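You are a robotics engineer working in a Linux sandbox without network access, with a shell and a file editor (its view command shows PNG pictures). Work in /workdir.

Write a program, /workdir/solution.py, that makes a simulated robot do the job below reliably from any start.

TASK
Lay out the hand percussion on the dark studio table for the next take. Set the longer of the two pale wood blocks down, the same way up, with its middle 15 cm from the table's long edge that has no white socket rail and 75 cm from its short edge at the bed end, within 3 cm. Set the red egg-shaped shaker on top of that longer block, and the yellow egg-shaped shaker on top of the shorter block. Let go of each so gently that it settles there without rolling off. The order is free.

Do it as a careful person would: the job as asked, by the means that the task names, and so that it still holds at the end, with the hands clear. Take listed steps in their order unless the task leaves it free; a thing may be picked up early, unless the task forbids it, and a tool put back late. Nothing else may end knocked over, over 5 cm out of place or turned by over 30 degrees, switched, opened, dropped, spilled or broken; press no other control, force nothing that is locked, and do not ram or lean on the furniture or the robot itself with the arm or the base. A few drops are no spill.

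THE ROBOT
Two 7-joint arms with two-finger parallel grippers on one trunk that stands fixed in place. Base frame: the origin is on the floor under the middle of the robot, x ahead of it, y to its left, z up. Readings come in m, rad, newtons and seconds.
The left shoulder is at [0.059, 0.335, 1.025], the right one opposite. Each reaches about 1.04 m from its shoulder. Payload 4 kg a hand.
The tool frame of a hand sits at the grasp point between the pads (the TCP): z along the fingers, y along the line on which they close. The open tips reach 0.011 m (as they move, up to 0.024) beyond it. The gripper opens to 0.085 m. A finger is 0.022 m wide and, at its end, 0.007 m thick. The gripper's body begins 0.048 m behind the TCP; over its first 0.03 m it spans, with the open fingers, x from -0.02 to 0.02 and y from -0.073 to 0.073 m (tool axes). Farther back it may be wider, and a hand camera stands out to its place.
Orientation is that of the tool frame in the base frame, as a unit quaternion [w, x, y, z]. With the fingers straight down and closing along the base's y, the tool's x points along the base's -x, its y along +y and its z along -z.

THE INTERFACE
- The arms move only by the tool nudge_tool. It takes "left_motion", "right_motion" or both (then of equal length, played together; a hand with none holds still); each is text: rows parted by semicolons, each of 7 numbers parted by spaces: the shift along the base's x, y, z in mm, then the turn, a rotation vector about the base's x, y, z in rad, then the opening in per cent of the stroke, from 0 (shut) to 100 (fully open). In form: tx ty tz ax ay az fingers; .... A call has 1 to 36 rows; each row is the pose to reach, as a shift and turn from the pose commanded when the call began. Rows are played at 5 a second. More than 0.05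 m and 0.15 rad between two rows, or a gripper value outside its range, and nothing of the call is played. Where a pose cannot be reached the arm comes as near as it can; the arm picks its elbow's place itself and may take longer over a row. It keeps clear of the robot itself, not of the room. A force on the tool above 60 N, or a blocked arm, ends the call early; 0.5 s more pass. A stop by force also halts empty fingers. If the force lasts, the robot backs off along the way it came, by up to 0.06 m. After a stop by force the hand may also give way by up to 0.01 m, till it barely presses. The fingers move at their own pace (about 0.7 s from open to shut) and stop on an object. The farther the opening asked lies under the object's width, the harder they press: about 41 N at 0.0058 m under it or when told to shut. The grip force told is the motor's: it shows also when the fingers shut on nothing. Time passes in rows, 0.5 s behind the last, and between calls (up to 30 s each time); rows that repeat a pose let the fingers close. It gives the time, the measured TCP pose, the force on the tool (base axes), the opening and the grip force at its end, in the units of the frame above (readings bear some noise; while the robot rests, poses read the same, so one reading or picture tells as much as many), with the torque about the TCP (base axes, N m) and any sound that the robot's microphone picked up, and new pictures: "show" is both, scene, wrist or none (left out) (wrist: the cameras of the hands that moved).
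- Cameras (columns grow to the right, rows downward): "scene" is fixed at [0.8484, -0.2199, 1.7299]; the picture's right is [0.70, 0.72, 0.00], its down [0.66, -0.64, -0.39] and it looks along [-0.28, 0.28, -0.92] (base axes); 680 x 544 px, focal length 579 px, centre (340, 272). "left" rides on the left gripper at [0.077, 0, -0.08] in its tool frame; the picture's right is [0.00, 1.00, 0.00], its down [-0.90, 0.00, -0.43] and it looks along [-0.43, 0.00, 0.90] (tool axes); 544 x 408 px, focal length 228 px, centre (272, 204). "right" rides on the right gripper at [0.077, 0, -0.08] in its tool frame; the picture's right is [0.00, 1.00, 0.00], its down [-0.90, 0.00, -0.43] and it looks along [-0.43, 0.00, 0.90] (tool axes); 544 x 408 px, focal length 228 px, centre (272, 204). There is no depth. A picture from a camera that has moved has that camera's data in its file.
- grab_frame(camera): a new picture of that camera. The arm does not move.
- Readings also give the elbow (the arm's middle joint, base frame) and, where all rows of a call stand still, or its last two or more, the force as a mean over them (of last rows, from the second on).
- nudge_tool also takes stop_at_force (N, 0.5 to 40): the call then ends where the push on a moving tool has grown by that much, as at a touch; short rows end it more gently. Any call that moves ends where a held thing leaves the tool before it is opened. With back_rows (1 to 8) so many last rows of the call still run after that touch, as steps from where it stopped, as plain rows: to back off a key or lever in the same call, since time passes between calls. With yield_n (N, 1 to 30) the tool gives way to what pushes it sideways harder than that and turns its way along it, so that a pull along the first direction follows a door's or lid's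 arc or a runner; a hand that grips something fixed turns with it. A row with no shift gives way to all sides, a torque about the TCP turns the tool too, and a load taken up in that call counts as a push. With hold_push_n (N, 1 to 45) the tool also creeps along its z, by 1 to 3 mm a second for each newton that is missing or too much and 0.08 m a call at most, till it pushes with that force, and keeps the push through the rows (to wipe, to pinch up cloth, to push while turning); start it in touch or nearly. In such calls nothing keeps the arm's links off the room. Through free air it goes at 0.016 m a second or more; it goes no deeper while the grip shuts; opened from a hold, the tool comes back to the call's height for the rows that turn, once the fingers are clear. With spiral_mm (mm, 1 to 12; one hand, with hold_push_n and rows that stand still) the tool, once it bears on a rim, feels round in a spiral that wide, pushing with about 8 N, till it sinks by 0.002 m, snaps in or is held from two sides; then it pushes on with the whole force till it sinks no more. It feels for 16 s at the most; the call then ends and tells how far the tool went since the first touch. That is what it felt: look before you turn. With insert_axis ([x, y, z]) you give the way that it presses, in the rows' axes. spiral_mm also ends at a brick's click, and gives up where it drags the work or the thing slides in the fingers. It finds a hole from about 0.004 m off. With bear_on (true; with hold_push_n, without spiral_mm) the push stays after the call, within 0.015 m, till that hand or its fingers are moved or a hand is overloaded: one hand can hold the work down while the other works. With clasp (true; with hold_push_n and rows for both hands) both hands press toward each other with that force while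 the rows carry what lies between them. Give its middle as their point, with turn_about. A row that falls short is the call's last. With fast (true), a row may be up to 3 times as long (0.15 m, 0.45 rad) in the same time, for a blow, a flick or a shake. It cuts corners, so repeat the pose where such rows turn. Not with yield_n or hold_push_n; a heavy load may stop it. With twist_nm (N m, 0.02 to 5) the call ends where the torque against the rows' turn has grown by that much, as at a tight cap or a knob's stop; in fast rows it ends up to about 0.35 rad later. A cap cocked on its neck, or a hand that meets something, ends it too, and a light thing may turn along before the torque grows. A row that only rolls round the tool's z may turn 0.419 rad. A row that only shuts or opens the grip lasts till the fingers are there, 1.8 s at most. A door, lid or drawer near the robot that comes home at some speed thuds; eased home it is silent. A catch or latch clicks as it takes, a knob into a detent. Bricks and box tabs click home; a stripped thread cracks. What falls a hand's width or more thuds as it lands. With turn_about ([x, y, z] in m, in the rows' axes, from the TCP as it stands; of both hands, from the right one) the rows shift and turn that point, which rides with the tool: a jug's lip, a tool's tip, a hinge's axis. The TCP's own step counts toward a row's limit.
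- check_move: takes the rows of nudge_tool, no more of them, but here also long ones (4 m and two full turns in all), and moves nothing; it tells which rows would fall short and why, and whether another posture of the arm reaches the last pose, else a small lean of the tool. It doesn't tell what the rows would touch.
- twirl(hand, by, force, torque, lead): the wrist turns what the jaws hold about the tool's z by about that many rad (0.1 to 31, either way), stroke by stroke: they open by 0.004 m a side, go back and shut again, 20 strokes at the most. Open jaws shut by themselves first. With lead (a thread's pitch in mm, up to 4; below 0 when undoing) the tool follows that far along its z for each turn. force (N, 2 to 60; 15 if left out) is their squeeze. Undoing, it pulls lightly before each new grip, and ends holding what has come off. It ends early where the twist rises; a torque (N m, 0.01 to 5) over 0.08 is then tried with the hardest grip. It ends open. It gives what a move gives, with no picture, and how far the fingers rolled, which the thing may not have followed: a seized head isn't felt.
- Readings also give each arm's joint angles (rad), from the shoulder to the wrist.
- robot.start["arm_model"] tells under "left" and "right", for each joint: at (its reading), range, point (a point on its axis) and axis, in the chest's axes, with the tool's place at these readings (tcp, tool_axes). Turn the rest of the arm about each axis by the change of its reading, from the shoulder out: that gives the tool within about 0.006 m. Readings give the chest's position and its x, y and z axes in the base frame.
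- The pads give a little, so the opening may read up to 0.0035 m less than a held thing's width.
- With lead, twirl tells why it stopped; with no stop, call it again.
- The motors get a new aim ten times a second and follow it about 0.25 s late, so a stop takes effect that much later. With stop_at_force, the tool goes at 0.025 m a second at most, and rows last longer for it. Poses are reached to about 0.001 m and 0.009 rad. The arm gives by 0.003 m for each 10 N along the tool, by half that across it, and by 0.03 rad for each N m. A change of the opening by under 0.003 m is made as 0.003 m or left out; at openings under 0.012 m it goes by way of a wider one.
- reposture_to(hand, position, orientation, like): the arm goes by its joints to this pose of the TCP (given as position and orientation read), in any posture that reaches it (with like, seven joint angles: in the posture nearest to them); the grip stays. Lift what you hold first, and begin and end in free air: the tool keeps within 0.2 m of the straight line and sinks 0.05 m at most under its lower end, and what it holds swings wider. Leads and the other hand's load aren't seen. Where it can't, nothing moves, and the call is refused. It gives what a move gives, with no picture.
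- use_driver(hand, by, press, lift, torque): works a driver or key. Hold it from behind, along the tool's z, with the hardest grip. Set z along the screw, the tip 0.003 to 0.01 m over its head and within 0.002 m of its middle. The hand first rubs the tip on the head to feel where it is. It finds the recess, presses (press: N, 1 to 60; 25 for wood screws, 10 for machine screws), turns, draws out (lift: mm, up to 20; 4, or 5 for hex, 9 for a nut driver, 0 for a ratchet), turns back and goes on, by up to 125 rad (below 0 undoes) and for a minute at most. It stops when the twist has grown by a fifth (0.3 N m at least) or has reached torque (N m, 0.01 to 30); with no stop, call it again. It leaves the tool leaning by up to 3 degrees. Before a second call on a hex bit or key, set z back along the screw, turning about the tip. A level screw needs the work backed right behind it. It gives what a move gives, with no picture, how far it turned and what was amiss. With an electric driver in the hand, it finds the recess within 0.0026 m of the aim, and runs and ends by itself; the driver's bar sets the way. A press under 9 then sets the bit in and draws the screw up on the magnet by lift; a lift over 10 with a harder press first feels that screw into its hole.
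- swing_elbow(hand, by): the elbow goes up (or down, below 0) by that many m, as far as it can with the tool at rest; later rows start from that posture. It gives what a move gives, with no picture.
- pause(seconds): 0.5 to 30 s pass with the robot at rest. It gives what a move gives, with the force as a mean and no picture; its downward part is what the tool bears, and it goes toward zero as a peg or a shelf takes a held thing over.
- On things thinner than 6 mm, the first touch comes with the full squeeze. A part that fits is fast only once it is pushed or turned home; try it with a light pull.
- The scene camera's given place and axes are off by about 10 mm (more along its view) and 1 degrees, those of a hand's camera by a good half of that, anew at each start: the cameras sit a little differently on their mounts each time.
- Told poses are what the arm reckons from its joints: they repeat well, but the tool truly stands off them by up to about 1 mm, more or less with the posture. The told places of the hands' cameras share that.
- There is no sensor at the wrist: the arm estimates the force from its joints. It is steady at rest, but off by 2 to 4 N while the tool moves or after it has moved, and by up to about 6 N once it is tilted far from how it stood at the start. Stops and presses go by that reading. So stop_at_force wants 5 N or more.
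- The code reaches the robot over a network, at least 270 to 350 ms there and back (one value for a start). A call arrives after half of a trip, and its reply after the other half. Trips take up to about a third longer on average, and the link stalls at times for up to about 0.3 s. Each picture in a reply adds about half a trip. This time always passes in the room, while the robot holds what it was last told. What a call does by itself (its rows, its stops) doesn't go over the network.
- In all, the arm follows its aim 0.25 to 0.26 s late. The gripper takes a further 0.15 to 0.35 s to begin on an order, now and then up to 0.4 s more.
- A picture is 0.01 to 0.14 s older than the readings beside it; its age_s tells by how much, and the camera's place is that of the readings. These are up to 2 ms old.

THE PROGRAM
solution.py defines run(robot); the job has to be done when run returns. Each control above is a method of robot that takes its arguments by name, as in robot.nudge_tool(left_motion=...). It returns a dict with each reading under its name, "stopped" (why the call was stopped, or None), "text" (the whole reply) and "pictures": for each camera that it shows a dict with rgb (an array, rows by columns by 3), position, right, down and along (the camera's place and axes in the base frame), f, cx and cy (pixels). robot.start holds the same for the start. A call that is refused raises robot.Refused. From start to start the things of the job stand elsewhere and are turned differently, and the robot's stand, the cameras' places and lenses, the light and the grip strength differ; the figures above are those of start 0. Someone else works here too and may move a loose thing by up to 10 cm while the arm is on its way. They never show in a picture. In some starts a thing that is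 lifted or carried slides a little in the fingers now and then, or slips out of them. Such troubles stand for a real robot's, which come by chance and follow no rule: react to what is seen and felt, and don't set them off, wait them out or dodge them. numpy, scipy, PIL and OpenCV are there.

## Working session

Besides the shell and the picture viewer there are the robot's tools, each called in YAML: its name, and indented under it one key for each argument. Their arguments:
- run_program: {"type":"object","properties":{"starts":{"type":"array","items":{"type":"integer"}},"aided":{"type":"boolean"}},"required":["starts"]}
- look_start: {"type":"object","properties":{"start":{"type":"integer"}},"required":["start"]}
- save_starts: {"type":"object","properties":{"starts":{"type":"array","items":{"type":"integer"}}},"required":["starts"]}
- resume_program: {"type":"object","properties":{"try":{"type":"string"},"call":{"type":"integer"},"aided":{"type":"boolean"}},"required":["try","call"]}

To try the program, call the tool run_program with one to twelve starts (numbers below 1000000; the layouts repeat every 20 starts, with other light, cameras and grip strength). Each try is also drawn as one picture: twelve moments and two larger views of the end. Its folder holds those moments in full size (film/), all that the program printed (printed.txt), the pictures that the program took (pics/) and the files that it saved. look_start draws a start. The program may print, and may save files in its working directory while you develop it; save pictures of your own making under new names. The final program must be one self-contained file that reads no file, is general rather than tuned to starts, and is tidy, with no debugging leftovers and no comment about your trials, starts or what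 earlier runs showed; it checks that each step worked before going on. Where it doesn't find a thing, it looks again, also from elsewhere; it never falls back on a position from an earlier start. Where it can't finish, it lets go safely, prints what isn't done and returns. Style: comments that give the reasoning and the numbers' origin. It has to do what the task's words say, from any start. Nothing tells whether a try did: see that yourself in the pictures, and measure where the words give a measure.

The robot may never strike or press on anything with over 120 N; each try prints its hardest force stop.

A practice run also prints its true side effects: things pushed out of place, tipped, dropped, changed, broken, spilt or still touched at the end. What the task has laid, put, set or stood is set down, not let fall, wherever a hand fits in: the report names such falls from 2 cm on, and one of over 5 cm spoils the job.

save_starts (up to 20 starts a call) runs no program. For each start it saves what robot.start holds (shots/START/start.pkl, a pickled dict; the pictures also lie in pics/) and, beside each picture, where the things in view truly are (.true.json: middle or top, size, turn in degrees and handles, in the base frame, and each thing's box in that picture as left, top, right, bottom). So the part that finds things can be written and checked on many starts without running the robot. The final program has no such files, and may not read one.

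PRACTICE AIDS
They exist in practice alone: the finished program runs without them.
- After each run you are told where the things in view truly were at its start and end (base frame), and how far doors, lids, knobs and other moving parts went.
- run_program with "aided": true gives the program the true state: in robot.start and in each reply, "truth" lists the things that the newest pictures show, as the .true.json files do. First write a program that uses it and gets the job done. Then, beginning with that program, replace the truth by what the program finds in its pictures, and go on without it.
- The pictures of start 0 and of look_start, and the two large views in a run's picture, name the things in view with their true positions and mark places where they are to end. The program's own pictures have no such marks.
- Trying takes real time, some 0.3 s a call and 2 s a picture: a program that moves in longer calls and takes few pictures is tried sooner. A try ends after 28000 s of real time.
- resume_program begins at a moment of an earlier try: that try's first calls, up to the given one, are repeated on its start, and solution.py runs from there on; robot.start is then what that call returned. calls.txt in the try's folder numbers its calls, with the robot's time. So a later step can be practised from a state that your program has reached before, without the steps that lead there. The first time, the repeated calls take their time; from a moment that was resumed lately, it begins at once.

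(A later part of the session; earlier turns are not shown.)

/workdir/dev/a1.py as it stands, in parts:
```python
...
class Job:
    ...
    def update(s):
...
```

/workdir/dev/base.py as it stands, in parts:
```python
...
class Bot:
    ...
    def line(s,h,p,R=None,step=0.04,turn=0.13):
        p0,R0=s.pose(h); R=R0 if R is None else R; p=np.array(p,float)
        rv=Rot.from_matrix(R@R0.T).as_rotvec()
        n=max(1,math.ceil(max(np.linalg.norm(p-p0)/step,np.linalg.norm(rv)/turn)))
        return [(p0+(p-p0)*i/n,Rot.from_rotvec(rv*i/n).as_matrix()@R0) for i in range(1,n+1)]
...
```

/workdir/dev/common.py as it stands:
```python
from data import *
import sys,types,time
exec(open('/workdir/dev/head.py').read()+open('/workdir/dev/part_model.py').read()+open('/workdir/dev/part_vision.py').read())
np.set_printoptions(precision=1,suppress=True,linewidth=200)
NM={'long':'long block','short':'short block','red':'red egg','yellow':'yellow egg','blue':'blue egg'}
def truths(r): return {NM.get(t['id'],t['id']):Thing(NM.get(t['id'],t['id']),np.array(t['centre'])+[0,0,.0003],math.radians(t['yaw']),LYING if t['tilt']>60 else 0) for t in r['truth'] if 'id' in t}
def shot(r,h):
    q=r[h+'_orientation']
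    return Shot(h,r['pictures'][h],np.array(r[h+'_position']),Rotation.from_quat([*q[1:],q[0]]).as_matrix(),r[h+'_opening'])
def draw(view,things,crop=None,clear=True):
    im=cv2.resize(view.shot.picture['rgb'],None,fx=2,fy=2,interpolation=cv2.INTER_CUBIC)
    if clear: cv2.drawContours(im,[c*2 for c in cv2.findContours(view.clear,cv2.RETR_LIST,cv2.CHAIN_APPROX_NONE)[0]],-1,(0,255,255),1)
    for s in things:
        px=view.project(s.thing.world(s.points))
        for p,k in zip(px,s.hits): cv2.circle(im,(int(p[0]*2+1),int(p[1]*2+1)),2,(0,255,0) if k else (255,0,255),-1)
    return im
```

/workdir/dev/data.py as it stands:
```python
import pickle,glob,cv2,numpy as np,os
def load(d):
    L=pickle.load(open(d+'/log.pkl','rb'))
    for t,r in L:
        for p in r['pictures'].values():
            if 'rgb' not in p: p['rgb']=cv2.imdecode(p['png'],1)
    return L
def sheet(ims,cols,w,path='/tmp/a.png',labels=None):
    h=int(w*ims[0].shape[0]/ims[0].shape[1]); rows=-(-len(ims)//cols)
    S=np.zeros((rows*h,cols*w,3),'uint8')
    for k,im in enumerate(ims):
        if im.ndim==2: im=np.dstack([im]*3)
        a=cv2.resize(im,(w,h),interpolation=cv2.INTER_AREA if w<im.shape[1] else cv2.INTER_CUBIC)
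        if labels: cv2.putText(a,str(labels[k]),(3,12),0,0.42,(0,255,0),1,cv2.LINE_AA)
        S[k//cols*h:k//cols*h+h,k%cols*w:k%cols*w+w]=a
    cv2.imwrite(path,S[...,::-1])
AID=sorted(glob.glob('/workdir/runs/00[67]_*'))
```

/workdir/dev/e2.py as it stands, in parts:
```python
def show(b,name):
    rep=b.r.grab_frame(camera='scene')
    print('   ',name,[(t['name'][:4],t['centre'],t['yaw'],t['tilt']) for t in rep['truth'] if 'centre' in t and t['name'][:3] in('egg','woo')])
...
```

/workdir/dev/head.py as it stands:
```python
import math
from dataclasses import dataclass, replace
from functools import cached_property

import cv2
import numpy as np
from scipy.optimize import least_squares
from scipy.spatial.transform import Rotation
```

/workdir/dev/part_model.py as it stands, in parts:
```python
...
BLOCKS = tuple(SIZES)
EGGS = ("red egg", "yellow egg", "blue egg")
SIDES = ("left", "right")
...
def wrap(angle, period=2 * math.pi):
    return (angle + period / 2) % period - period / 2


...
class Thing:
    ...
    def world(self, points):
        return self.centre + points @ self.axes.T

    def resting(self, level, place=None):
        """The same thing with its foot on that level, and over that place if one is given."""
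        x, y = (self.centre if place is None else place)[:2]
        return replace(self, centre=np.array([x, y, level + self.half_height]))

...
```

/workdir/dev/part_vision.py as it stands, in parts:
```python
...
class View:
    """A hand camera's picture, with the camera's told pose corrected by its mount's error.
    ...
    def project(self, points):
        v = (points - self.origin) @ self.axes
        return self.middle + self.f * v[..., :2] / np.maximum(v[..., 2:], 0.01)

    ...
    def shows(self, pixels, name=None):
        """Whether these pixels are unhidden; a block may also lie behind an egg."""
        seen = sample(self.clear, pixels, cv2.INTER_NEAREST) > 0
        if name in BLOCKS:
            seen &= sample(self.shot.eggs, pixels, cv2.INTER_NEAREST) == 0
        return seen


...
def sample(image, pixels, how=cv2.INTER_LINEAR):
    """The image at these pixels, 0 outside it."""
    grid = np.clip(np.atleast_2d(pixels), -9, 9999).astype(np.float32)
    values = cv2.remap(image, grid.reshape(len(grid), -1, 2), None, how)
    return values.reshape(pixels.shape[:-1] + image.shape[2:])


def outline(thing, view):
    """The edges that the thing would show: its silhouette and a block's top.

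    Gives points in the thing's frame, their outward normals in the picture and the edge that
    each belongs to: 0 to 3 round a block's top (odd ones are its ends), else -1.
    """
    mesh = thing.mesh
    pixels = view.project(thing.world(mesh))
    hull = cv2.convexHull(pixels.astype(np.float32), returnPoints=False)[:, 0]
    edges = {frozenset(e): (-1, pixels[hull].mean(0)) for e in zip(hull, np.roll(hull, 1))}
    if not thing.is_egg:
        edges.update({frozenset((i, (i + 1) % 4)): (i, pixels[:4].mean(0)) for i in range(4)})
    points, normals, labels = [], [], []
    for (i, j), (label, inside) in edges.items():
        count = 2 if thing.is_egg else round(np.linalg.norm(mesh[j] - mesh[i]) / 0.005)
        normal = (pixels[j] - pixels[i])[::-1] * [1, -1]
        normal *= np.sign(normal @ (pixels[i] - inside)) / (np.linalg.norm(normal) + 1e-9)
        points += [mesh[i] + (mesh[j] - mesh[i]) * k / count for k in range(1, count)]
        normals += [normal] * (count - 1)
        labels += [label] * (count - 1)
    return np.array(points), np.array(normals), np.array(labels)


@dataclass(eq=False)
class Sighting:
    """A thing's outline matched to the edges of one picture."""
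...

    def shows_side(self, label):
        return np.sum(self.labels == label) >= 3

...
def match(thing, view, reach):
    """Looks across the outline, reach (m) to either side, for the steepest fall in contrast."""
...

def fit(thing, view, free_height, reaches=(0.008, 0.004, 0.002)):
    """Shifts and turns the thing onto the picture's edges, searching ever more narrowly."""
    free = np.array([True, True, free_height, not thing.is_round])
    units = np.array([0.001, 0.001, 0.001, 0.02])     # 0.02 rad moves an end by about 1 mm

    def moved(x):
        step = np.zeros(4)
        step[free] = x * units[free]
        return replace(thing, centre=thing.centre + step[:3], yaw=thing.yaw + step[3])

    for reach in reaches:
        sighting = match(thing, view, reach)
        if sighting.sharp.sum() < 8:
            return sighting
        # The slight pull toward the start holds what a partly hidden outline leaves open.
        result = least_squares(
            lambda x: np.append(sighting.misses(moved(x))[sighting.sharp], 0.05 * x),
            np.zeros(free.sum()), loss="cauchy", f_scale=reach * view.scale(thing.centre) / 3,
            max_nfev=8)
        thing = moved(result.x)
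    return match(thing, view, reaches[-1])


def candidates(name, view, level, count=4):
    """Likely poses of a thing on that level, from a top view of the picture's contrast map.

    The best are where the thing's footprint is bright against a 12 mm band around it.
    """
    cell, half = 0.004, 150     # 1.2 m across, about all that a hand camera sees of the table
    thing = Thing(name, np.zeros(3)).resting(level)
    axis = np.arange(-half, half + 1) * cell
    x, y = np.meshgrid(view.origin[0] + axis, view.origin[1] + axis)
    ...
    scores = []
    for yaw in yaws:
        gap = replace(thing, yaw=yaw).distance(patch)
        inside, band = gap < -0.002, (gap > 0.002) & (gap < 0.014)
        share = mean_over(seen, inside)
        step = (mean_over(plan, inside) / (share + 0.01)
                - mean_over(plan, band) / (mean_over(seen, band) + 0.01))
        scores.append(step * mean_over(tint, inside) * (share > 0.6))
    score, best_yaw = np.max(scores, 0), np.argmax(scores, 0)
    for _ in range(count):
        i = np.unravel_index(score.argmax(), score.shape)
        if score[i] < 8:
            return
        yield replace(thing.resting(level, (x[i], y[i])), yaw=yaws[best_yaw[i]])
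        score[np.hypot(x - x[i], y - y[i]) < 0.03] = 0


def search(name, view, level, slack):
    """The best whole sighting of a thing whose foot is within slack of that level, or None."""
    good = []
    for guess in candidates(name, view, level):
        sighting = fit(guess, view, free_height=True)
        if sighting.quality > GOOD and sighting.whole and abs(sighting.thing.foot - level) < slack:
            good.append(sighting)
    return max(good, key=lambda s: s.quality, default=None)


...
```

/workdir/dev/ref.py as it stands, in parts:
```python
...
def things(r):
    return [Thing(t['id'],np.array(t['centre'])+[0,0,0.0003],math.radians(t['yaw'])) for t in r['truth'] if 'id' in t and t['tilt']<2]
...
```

View /tmp/a.png

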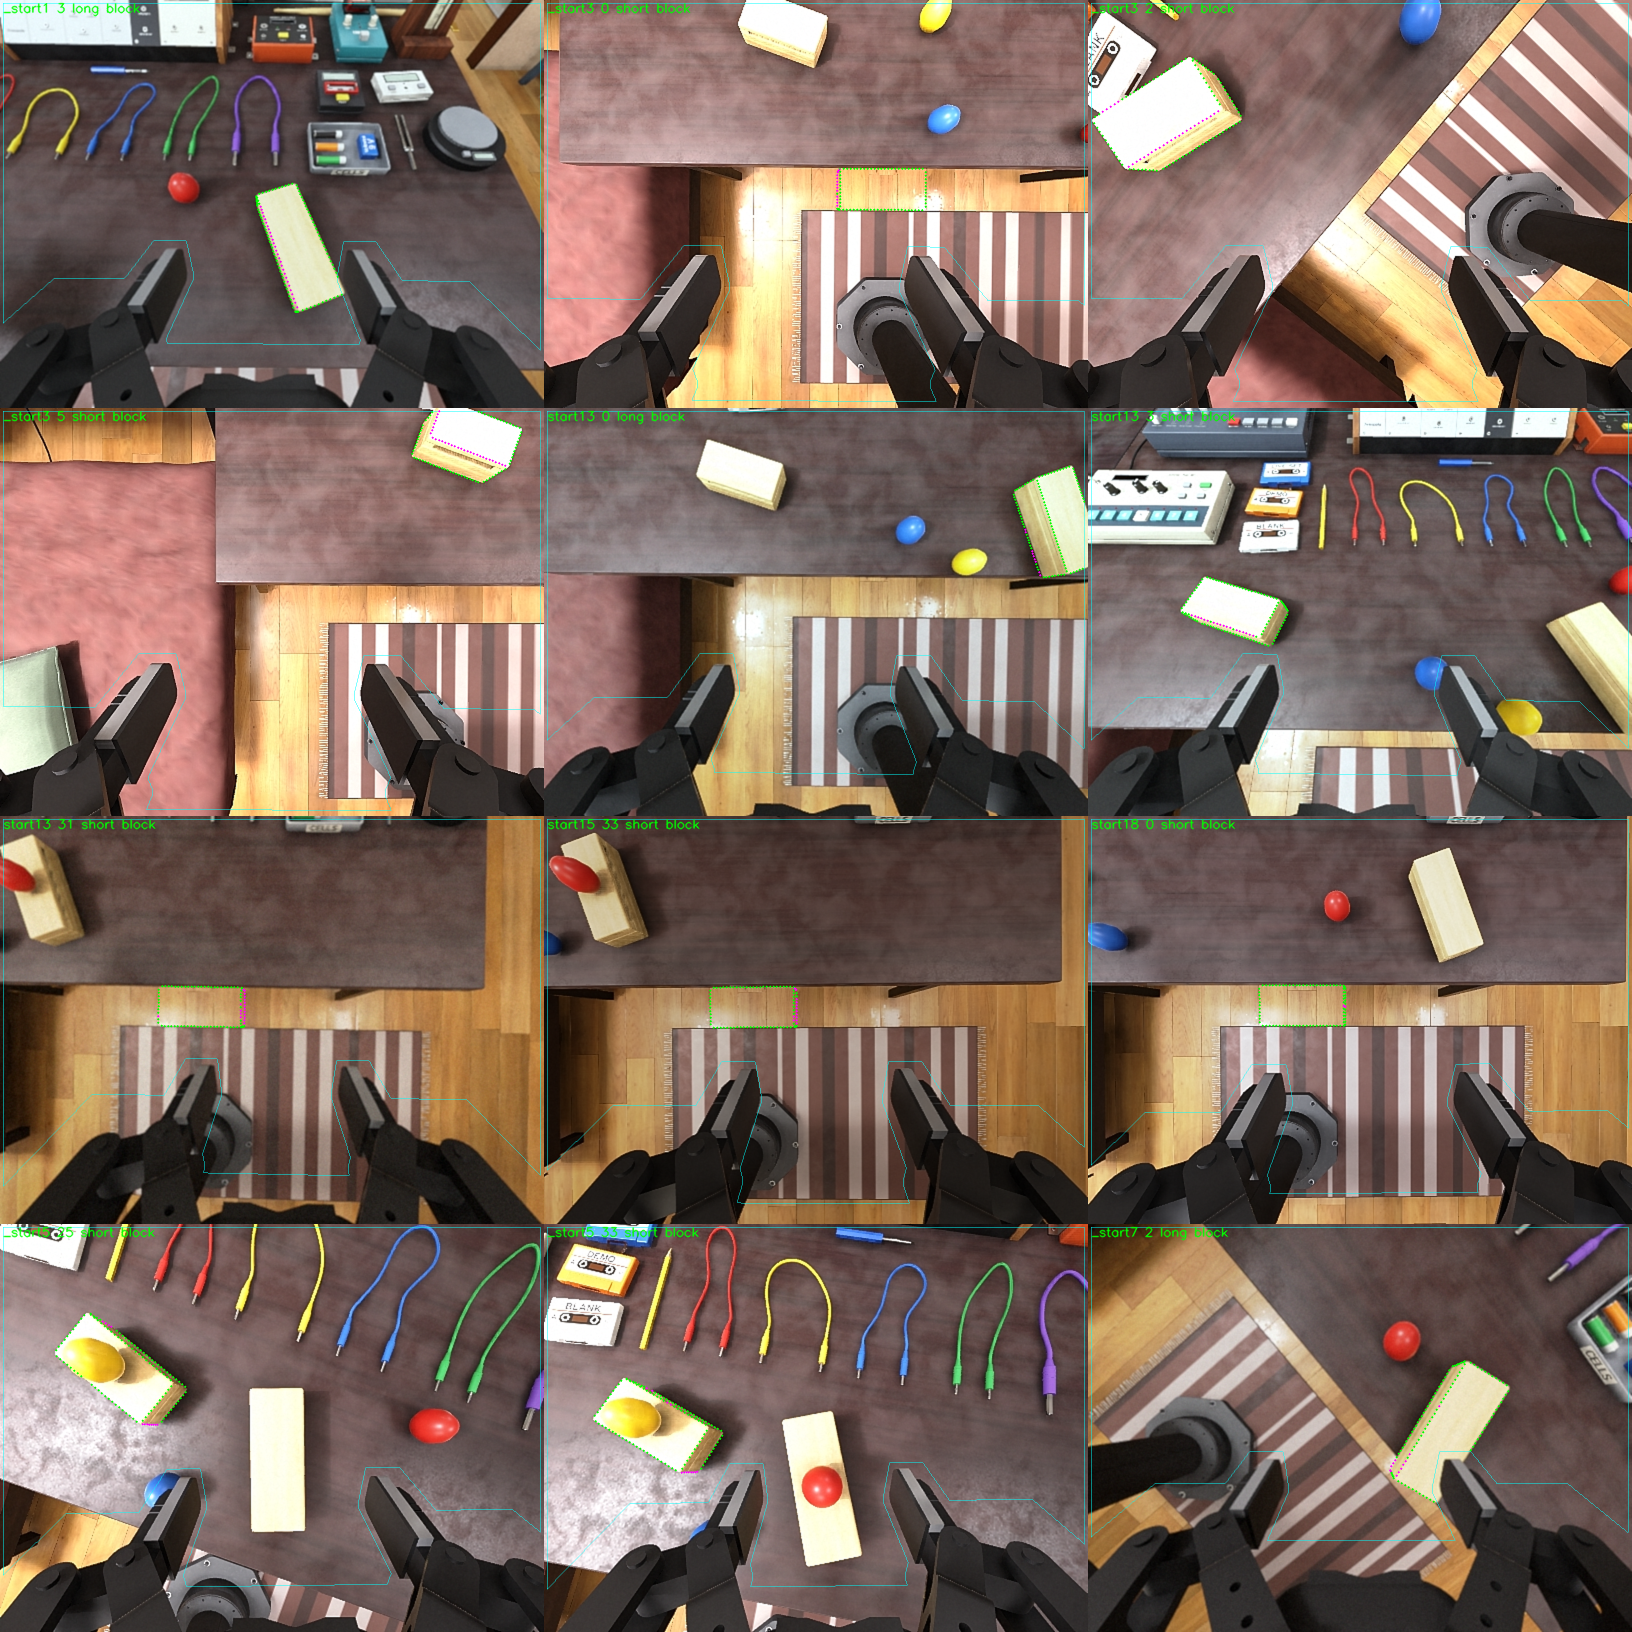

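```bash
cd /workdir/dev; python3 - <<'E'
s=open('part_vision.py').read()
a=s.index('def outline('); b=s.index('@dataclass(eq=False)\nclass Sighting')
s=s[:a]+'''def outline(thing, view):
    """The silhouette that the thing would show.

    Gives points in the thing's frame, their outward normals in the picture and, for a block,
    the side that each belongs to: 0 to 3 round the block, -1 on an upright edge.
    """
    mesh = thing.mesh
    pixels = view.project(thing.world(mesh))
    hull = cv2.convexHull(pixels.astype(np.float32), returnPoints=False)[:, 0]
    inside = pixels[hull].mean(0)
    points, normals, labels = [], [], []
    for i, j in zip(hull, np.roll(hull, 1)):
        count = 2 if thing.is_egg else round(np.linalg.norm(mesh[j] - mesh[i]) / 0.005)
        normal = (pixels[j] - pixels[i])[::-1] * [1, -1]
        normal *= np.sign(normal @ (pixels[i] - inside)) / (np.linalg.norm(normal) + 1e-9)
        points += [mesh[i] + (mesh[j] - mesh[i]) * k / count for k in range(1, count)]
        normals += [normal] * (count - 1)
        labels += [{1: i % 4, 3: j % 4}.get((j - i) % 4, -1)] * (count - 1)
    return np.array(points), np.array(normals), np.array(labels)


'''+s[b:]
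s=s.replace("reaches=(0.008, 0.004, 0.002)","reaches=(0.014, 0.007, 0.003, 0.002)")
s=s.replace('''    def shows_side(self, label):''','''    def on(self, level):
        """The thing slid along the line of sight till its foot is on that level.

        Blur and glare change a thing's apparent size, and so its range, but not its direction.
        """
        sight = self.thing.centre - self.view.origin
        return self.thing.resting(
            level, self.thing.centre + sight * (level - self.thing.foot) / sight[2])

    def shows_side(self, label):''')
a=s.index('def search(')
s=s[:a]+'''def search(name, view, level, slack, allowed):
    """The best whole sighting of a thing at an allowed place, or None.

    Its apparent size has to put its foot within slack of that level.
    """
    good = []
    for guess in candidates(name, view, level, allowed):
        sighting = fit(guess, view, free_height=True)
        if sighting.quality > GOOD and sighting.whole and abs(sighting.thing.foot - level) < slack:
            good.append(sighting)
    return max(good, key=lambda s: s.quality, default=None)


def adjust(sightings, things, level):
    """Both cameras' mount errors, the table's height and the things' places, fitted together.

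    A mount error turns with the hand while the things stay put, so views with different
    headings and tilts tell the two apart.
    """
    names = sorted({s.thing.name for s in sightings})

    def unpack(x):
        placed = {}
        for name, (dx, dy, turn) in zip(names, x[17:].reshape(-1, 3)):
            thing = things[name].resting(level + x[12], things[name].centre[:2] + [dx, dy])
            placed[name] = replace(thing, yaw=thing.yaw + turn)
        return dict(zip(SIDES, x[:12].reshape(2, 6))), level + x[12], placed

    def misses(x, sighting, mounts, placed):
        side, thing = sighting.view.shot.side, placed[sighting.thing.name]
        # A block looks the same from either end: take the end that this sighting took.
        thing = replace(thing, yaw=sighting.thing.yaw + wrap(
            thing.yaw - sighting.thing.yaw, math.pi) * (not thing.is_egg))
        halo = x[13 + 2 * SIDES.index(side) + thing.is_egg]
        return (sighting.misses(thing, View(sighting.view.shot, mounts[side])) - halo)[sighting.hits]

    # How far each unknown may be off: the mounts by the robot's description, the table's
    # height, each camera's blur round blocks and eggs (px), then each thing's place and yaw.
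    spread = np.array(([0.005] * 3 + [0.01] * 3) * 2 + [0.04] + [0.5] * 4 + [0.1] * 3 * len(names))

    def residuals(x):
        mounts, _, placed = unpack(x)
        return np.concatenate([misses(x, s, mounts, placed) for s in sightings] + [PRIOR * x / spread])

    x = np.zeros(len(spread))
    for scale in (4.0, 1.0):    # px; the narrow second pass ignores a thing that was moved
        result = least_squares(residuals, x, loss="cauchy", f_scale=scale, x_scale=spread,
                               max_nfev=15)
        x = result.x
    return *unpack(x), float(np.median(abs(result.fun)))


@dataclass(frozen=True, eq=False)
class Edge:
    """A straight edge of the table: a point on it and its outward normal, seen from above."""
    point: np.ndarray
    normal: np.ndarray

    @property
    def along(self):
        return np.array([-self.normal[1], self.normal[0]])

    def inside(self, places):
        """How far these places lie in from the edge."""
        return (self.point - places[..., :2]) @ self.normal


def find_edge(views, level, start, bearing, turns, span, need):
    """The first long straight change of colour met on going out from a place on the table.

    Lines are tried at these turns from the bearing, over a span to either side of the way
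    out. The share `need` of a line's unhidden part has to show the change.
    """
    out, across = np.arange(0, 0.6, 0.002), np.arange(*span, 0.005)
    lines = []
    for angle in bearing + np.asarray(turns):
        way = Edge(start, np.array([math.cos(angle), math.sin(angle)]))
        places = start + out[:, None, None] * way.normal + across[:, None] * way.along
        points = np.dstack([places, np.full(places.shape[:2], level)])
        change, count = np.zeros((2, len(out) - 4, len(across)))
        for view in views:
            pixels = view.project(points)
            # Root of the brightness: a step in the shade then counts like one in the light.
            colour, seen = np.sqrt(sample(view.shot.rgb, pixels)), view.shows(pixels)
            seen = seen[4:] & seen[:-4]
            change += np.linalg.norm(colour[4:] - colour[:-4], axis=2) * seen
            count += seen
        change /= np.maximum(count, 1)
        length = (count > 0).sum(1)
        # A step of 1 is 20 grey levels on the table: more than its grain and mottling show.
        share = (change > 1).sum(1) / np.maximum(length, 0.8 * min(len(across), 100))
        for i in np.flatnonzero(share > need):
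            lines.append((out[i + 2], np.sqrt(change[i]).sum() / length[i], way.normal))
    if not lines:
        return None
    first = min(line[0] for line in lines)
    distance, _, normal = max((l for l in lines if l[0] < first + 0.016), key=lambda l: l[1])
    return Edge(start + distance * normal, normal)


GOOD = 0.65
PRIOR = 2.0
'''
s=s.replace("def candidates(name, view, level, count=4):","def candidates(name, view, level, allowed, count=4):")
s=s.replace("    score, best_yaw = np.max(scores, 0), np.argmax(scores, 0)","    score, best_yaw = np.max(scores, 0) * allowed(np.dstack([x, y])), np.argmax(scores, 0)")
open('part_vision.py','w').write(s)
E
cat > t_adj.py <<'E'
from common import *
M=pickle.load(open('ref.pkl','rb')); SS={}
for d in AID[int(sys.argv[1])::2]:
    L=load(d); T=truths(L[0][1]); T.update(truths(L[1][1])); tb=[e for t,r in L[:3] for e in r['truth'] if 'top' in e][0]['top']; fx=tb[0]-.13; by=tb[1]+.76
    level=0.735; t0=time.time()
    V=[View(shot(r,h)) for t,r in L if t in('survey','calib') for h in SIDES]
    S=[];things={}
    for v in V:
        for n in BLOCKS+EGGS:
            s=None
            if n in things:
                s=fit(things[n],v,True)
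                if not(s.quality>GOOD and s.whole): s=None
            s=s or (search(n,v,level,0.05,lambda p:p[...,0]>fx-.01) if n not in things or match(things[n],v,.002).share>.7 else None)
            if s: S.append(s); things.setdefault(n,s.on(level))
    t1=time.time()
    mo,lv,pl,e=adjust(S,things,level); t2=time.time()
    print(d[-7:],len(S),'t %.1f %.1f'%(t1-t0,t2-t1),'lv %.1f'%(1000*(lv-.725)),'e %.2f'%e,*[(mo[h]-M[d,h])*1000 for h in SIDES])
    err=[]
    for t,r in L:
        if t.split()[0] in('hover',):
            h=[h for h in SIDES if h in r['pictures']][0]; v=View(shot(r,h),mo[h]); th=truths(r)[NM[t.split()[1]]]
            s=fit(th,v,True); err.append((s.on(lv).centre-th.centre)[:2]*1000)
    inner=np.mean([pl[n].centre[:2] for n in pl],0)+[.05,0]; t0=time.time()
    fe=find_edge([View(v.shot,mo[v.shot.side]) for v in V[:2]],lv,inner,math.pi,np.radians(np.arange(-15,15.1,1)),(-.4,.4),.6)
    o=''
    for t,r in L:
        if t=='corner':
            st=fe.point-fe.along*(0.35-fe.point[1])
            be=find_edge([View(shot(r,'left'),mo['left'])],lv,st,math.atan2(*(-fe.along)[::-1]),np.radians([-2,-1,0,1,2]),(-.3,-.02),.8)
            o+=' end %s'%(be and (round(1000*(be.point[1]-by),1),round(math.degrees(be.normal[0]),1)),)
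    print('     hover err',*err[:4],'front %.1f %.1f'%(1000*(fe.point[0]-fx),math.degrees(fe.normal[1])),o.replace('np.float64',''),'t %.1f'%(time.time()-t0))
E
export OMP_NUM_THREADS=1 OPENBLAS_NUM_THREADS=1; python3 t_adj.py 0 > /tmp/d0.txt 2>&1 & python3 t_adj.py 1 > /tmp/d1.txt 2>&1; wait; cat /tmp/d0.txt /tmp/d1.txt | tr -s ' ' | cut -c1-150 | head -70
```

```text
_start1 17 t 5.0 0.5 lv -0.9 e 0.20 [ 0.5 -0.8 0.3 -1.2 0.4 -1.6] [ 1.5 -2.3 0.4 -0.3 -4.7 1.6]
 hover err [ 0.2 -0.8] [2.2 0.3] [ 2.1 -0. ] front 0.3 0.0 end ((-2.0), 0.0) end ((-2.0), 0.0) t 0.3
_start3 15 t 3.9 0.8 lv 0.1 e 0.22 [ 2.3 0.7 1. -1.8 -3.3 -3.5] [ 2.5 -0.4 -0.6 -0.5 -3.5 2.8]
 hover err [-1.1 -2. ] [ 0.7 -1.6] [ 2.1 -2.3] [ 1. -1.2] front -5.5 0.0 end ((-6.1), -1.0) end ((-2.1), -1.0) t 0.7
start13 16 t 4.4 0.8 lv 1.3 e 0.19 [ 1.2 -3. -1.2 -5. -1.3 -2.1] [-0.8 1.3 4. 5.2 -4.9 3.6]
 hover err [ 1.5 -1.6] [0.5 2.4] [0.3 2.2] front -2.3 0.0 end ((-2.0), 0.0) end ((-2.0), 0.0) t 0.4
start15 14 t 6.3 0.4 lv -1.0 e 0.20 [ 0.7 -1.1 1.2 -4.6 -2.9 0.1] [-0.1 -0.3 0.8 -2.9 -4.2 -4.8]
 hover err [0.1 0.1] [0.1 1.2] [-0. 1.3] [-0.4 0.6] front -5.1 0.0 end ((-2.0), 0.0) end ((-2.3), -2.0) t 0.3
start18 16 t 3.6 0.3 lv -0.9 e 0.20 [ 0.2 0. 0.7 1.3 -0.3 -0.3] [ 0.9 1.2 0.1 -0.7 1. 3. ]
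 hover err [-0.1 -0.3] [-1.7 -1.3] [-1.2 -1.2] [-1.1 -1.7] front -5.3 0.0 end ((0.0), 0.0) end ((-2.1), -1.0) t 0.3
_start5 17 t 5.0 0.4 lv 1.0 e 0.20 [ 0.1 -0.6 -0.4 -1.7 -1.4 -1.7] [-1.6 -0.7 -4.4 -2.6 3.6 0.2]
 hover err [ 0.4 -0.1] [-0.3 0.8] [-0.5 0.2] [-0.1 0.7] front -4.5 0.0 end ((0.0), 0.0) end ((-0.1), -1.0) t 0.3
_start7 21 t 4.6 0.4 lv -0.7 e 0.18 [-1.2 -0.3 0.1 -0.1 3.1 -3.8] [-0.5 -1. -0.1 -2.7 -3.7 0. ]
 hover err [0.4 0.1] [0.5 1.4] [0.3 1.6] front -5.4 0.0 end ((-4.1), -1.0) end ((1.9), -1.0) t 0.3
_start9 17 t 4.5 0.4 lv -0.2 e 0.24 [ 1.4 0.9 -0.3 1.8 -3.8 2.8] [ 0.2 -2.8 -1. -5.8 -2.1 1. ]
 hover err [-0.7 -0.3] [1.4 0.7] [1. 0.8] front -0.5 0.0 end ((-2.0), 0.0) end ((-2.1), -1.0) t 0.3
_start2 16 t 6.6 0.5 lv -1.5 e 0.17 [ 1.6 -1.7 0.1 -4.6 -1.5 -2.4] [ 1.3 -1.7 1.7 -2.9 -7.7 2.3]
 hover err [-0.3 -1.9] [1.1 0.8] [0.8 0.6] [1.1 0.5] front -0.7 0.0 end ((-2.0), 0.0) end ((-4.0), 0.0) t 0.2
start10 16 t 10.9 0.4 lv -0.8 e 0.16 [ 0.3 0.1 0.5 -1.4 0.3 -4.7] [-0. -0.8 0.2 -3.4 1.7 2. ]
 hover err [-0.6 -0.4] [-0.1 -0.3] [ 0.1 -0.4] front -5.5 0.0 end ((0.0), 0.0) end ((-2.1), -1.0) t 0.3
start14 19 t 3.3 0.4 lv 0.4 e 0.19 [-0.2 2.1 -1.3 5.9 0.1 2.8] [-2.8 -3.1 0.5 -6. 5. 6.1]
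 hover err [-1.2 0. ] [1.2 2.8] [1.8 2.5] front 1.3 0.0 end ((-2.0), 0.0) end ((0.0), 0.0) t 0.3
start17 14 t 4.2 0.4 lv 0.3 e 0.16 [-1.3 -2. -0.7 -4.4 2.5 -3. ] [-0.5 -1.7 -2.7 -3.2 3.5 2.4]
 hover err [ 1.3 -0.1] [0.3 0.2] [0.6 0.3] front 1.0 0.0 end ((0.0), 0.0) end ((-2.1), -1.0) t 0.4
_start4 17 t 4.6 0.4 lv -2.3 e 0.15 [ 1.1 -1.4 0.2 -5.2 -1.9 -3.5] [-2.1 -1. 1.3 -5.5 3. 1.4]
 hover err [-0.6 -0.6] [-0.8 1.2] [-1.1 1.2] front -0.5 0.0 end ((-2.0), 0.0) end ((-2.0), 0.0) t 0.2
_start6 21 t 3.6 0.6 lv 1.6 e 0.20 [ 1.3 -0.3 -0.9 -1.3 -2.5 -3.6] [-1.7 -2.9 -1.3 -4. 1.3 -1.2]
 hover err [-0.1 -0.8] [2. 1.9] [1.6 2. ] front 1.1 0.0 end ((-4.1), -1.0) end ((-4.1), -1.0) t 0.3
_start8 17 t 5.3 0.5 lv -0.5 e 0.18 [-0.1 -1. -0.8 -2.7 0.3 -1.5] [-1.1 1.2 -1.7 -0.2 1.9 2.7]
 hover err [ 0.4 -0.1] [-1.5 0.9] [-1.6 0.2] [-1.9 0.6] front -1.9 0.0 end ((0.0), 0.0) end ((-2.1), -1.0) t 0.3
```

```bash
cd /workdir; ls; ls dev; cat dev/head.py dev/part_model.py
```

```text
dev
pics
runs
shots
solution.py
start0
tr.py
a1.py
base.py
common.py
data.py
e1.py
e2.py
head.py
mounts.pkl
part_model.py
part_vision.py
ref.pkl
ref.py
t_adj.py
t_cal.py
t_col.py
t_det.py
vis.py
import math
from dataclasses import dataclass, replace
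from functools import cached_property

import cv2
import numpy as np
from scipy.optimize import least_squares
from scipy.spatial.transform import Rotation

# ---------------------------------------------------------------- the things and the hand

# Outer sizes in m: length, width, height.
SIZES = {"long block": (0.160, 0.060, 0.043), "short block": (0.125, 0.060, 0.043)}
EGG_SIZE = (0.042, 0.042, 0.055)
EGG_WAIST = 0.0255          # height of an egg's widest ring over its small flat foot
LYING = math.radians(96)    # lean of an egg that rests on its side, tip a little down
BLOCKS = tuple(SIZES)
EGGS = ("red egg", "yellow egg", "blue egg")
SIDES = ("left", "right")
UP = np.array([0.0, 0.0, 1.0])


def wrap(angle, period=2 * math.pi):
    return (angle + period / 2) % period - period / 2


def egg_mesh():
    """Points on an egg about its middle: two half ellipsoids that meet at the waist."""
    radius, height = EGG_SIZE[0] / 2, EGG_SIZE[2]
    lower = 1.1 * EGG_WAIST     # the foot cuts the last tenth off the lower half
    points = []
    for a in np.linspace(-math.asin(EGG_WAIST / lower), math.pi / 2, 15):
        z = EGG_WAIST + (height - EGG_WAIST if a > 0 else lower) * math.sin(a) - height / 2
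        points += [(radius * math.cos(a) * math.cos(b), radius * math.cos(a) * math.sin(b), z)
                   for b in np.arange(28) * math.tau / 28]
    return np.array(points)


EGG_MESH = egg_mesh()
# Corners of a unit box; the first four go round its top.
BOX_MESH = np.array([(x, y, z) for z in (0.5, -0.5)
                     for x, y in ((0.5, 0.5), (-0.5, 0.5), (-0.5, -0.5), (0.5, -0.5))])


@dataclass(frozen=True, eq=False)
class Thing:
    """A block or an egg. Yaw is the way of a block's length, or of a lying egg's tip."""
    name: str
    centre: np.ndarray
    yaw: float = 0.0
    lean: float = 0.0

    @property
    def is_egg(self):
        return self.name in EGGS

    @property
    def is_round(self):
        return self.is_egg and not self.lean

    @property
    def size(self):
        return np.array(SIZES.get(self.name, EGG_SIZE))

    @property
    def mesh(self):
        return EGG_MESH if self.is_egg else BOX_MESH * self.size

    @property
    def axes(self):
        return Rotation.from_euler("ZY", [self.yaw, self.lean]).as_matrix()

    @property
    def half_height(self):
        # A lying egg rests on a slightly flattened side, 2 mm inside its radius.
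        return EGG_SIZE[0] / 2 - 0.002 if self.lean else self.size[2] / 2

    @property
    def foot(self):
        return self.centre[2] - self.half_height

    @property
    def top(self):
        return self.centre[2] + self.half_height

    def world(self, points):
        return self.centre + points @ self.axes.T

    def resting(self, level, place=None):
        """The same thing with its foot on that level, and over that place if one is given."""
        x, y = (self.centre if place is None else place)[:2]
        return replace(self, centre=np.array([x, y, level + self.half_height]))

    def distance(self, points):
        """Distance to the column under the thing's top: what a hand from above must miss."""
        d = (points - self.centre) @ Rotation.from_euler("Z", self.yaw).as_matrix()
        d = np.concatenate([abs(d[..., :2]), d[..., 2:]], -1)
        # An egg counts as a ball of its radius drawn out along its axis.
        rounding = EGG_SIZE[0] / 2 if self.is_egg else 0.0
        d = d - ((self.size[::-1] if self.lean else self.size) / 2 - rounding)
        return np.linalg.norm(np.maximum(d, 0), axis=-1) + np.minimum(d.max(-1), 0) - rounding


def hand_boxes(opening):
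    """The hand as boxes (low corner, high corner) in the tool frame, fingers first.

    Fingers and palm follow the robot's description: the tips reach 24 mm past the TCP when
    shut and 11 mm when open. The rest is the outline of the hand with a little to spare.
    """
    half, tip = opening / 2, 0.024 - 0.013 * (opening / 0.085) ** 2
    pad = ((-0.011, half, tip - 0.038), (0.011, half + 0.013, tip))
    link = ((-0.020, half, -0.090), (0.020, min(half + 0.035, 0.073), tip - 0.036))

    def mirrored(lo, hi):
        return (lo[0], -hi[1], lo[2]), (hi[0], -lo[1], hi[2])

    return np.array([pad, mirrored(*pad), link, mirrored(*link),
                     ((-0.020, -0.04, -0.090), (0.020, 0.04, -0.048)),     # palm
                     ((-0.040, -0.04, -0.200), (0.040, 0.04, -0.090)),     # wrist
                     ((-0.058, -0.02, -0.125), (-0.030, 0.02, -0.075)),    # box under the wrist
                     ((0.040, -0.02, -0.130), (0.110, 0.02, -0.075))])     # camera


def box_points(lo, hi):
    """Points on a box's faces, 10 mm apart at most: a quarter of the smallest thing's width."""
    lines = [np.linspace(a, b, math.ceil((b - a) / 0.01) + 1) for a, b in zip(lo, hi)]
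    points = np.stack(np.meshgrid(*lines), -1).reshape(-1, 3)
    return points[(np.isclose(points, lo) | np.isclose(points, hi)).any(1)]
```

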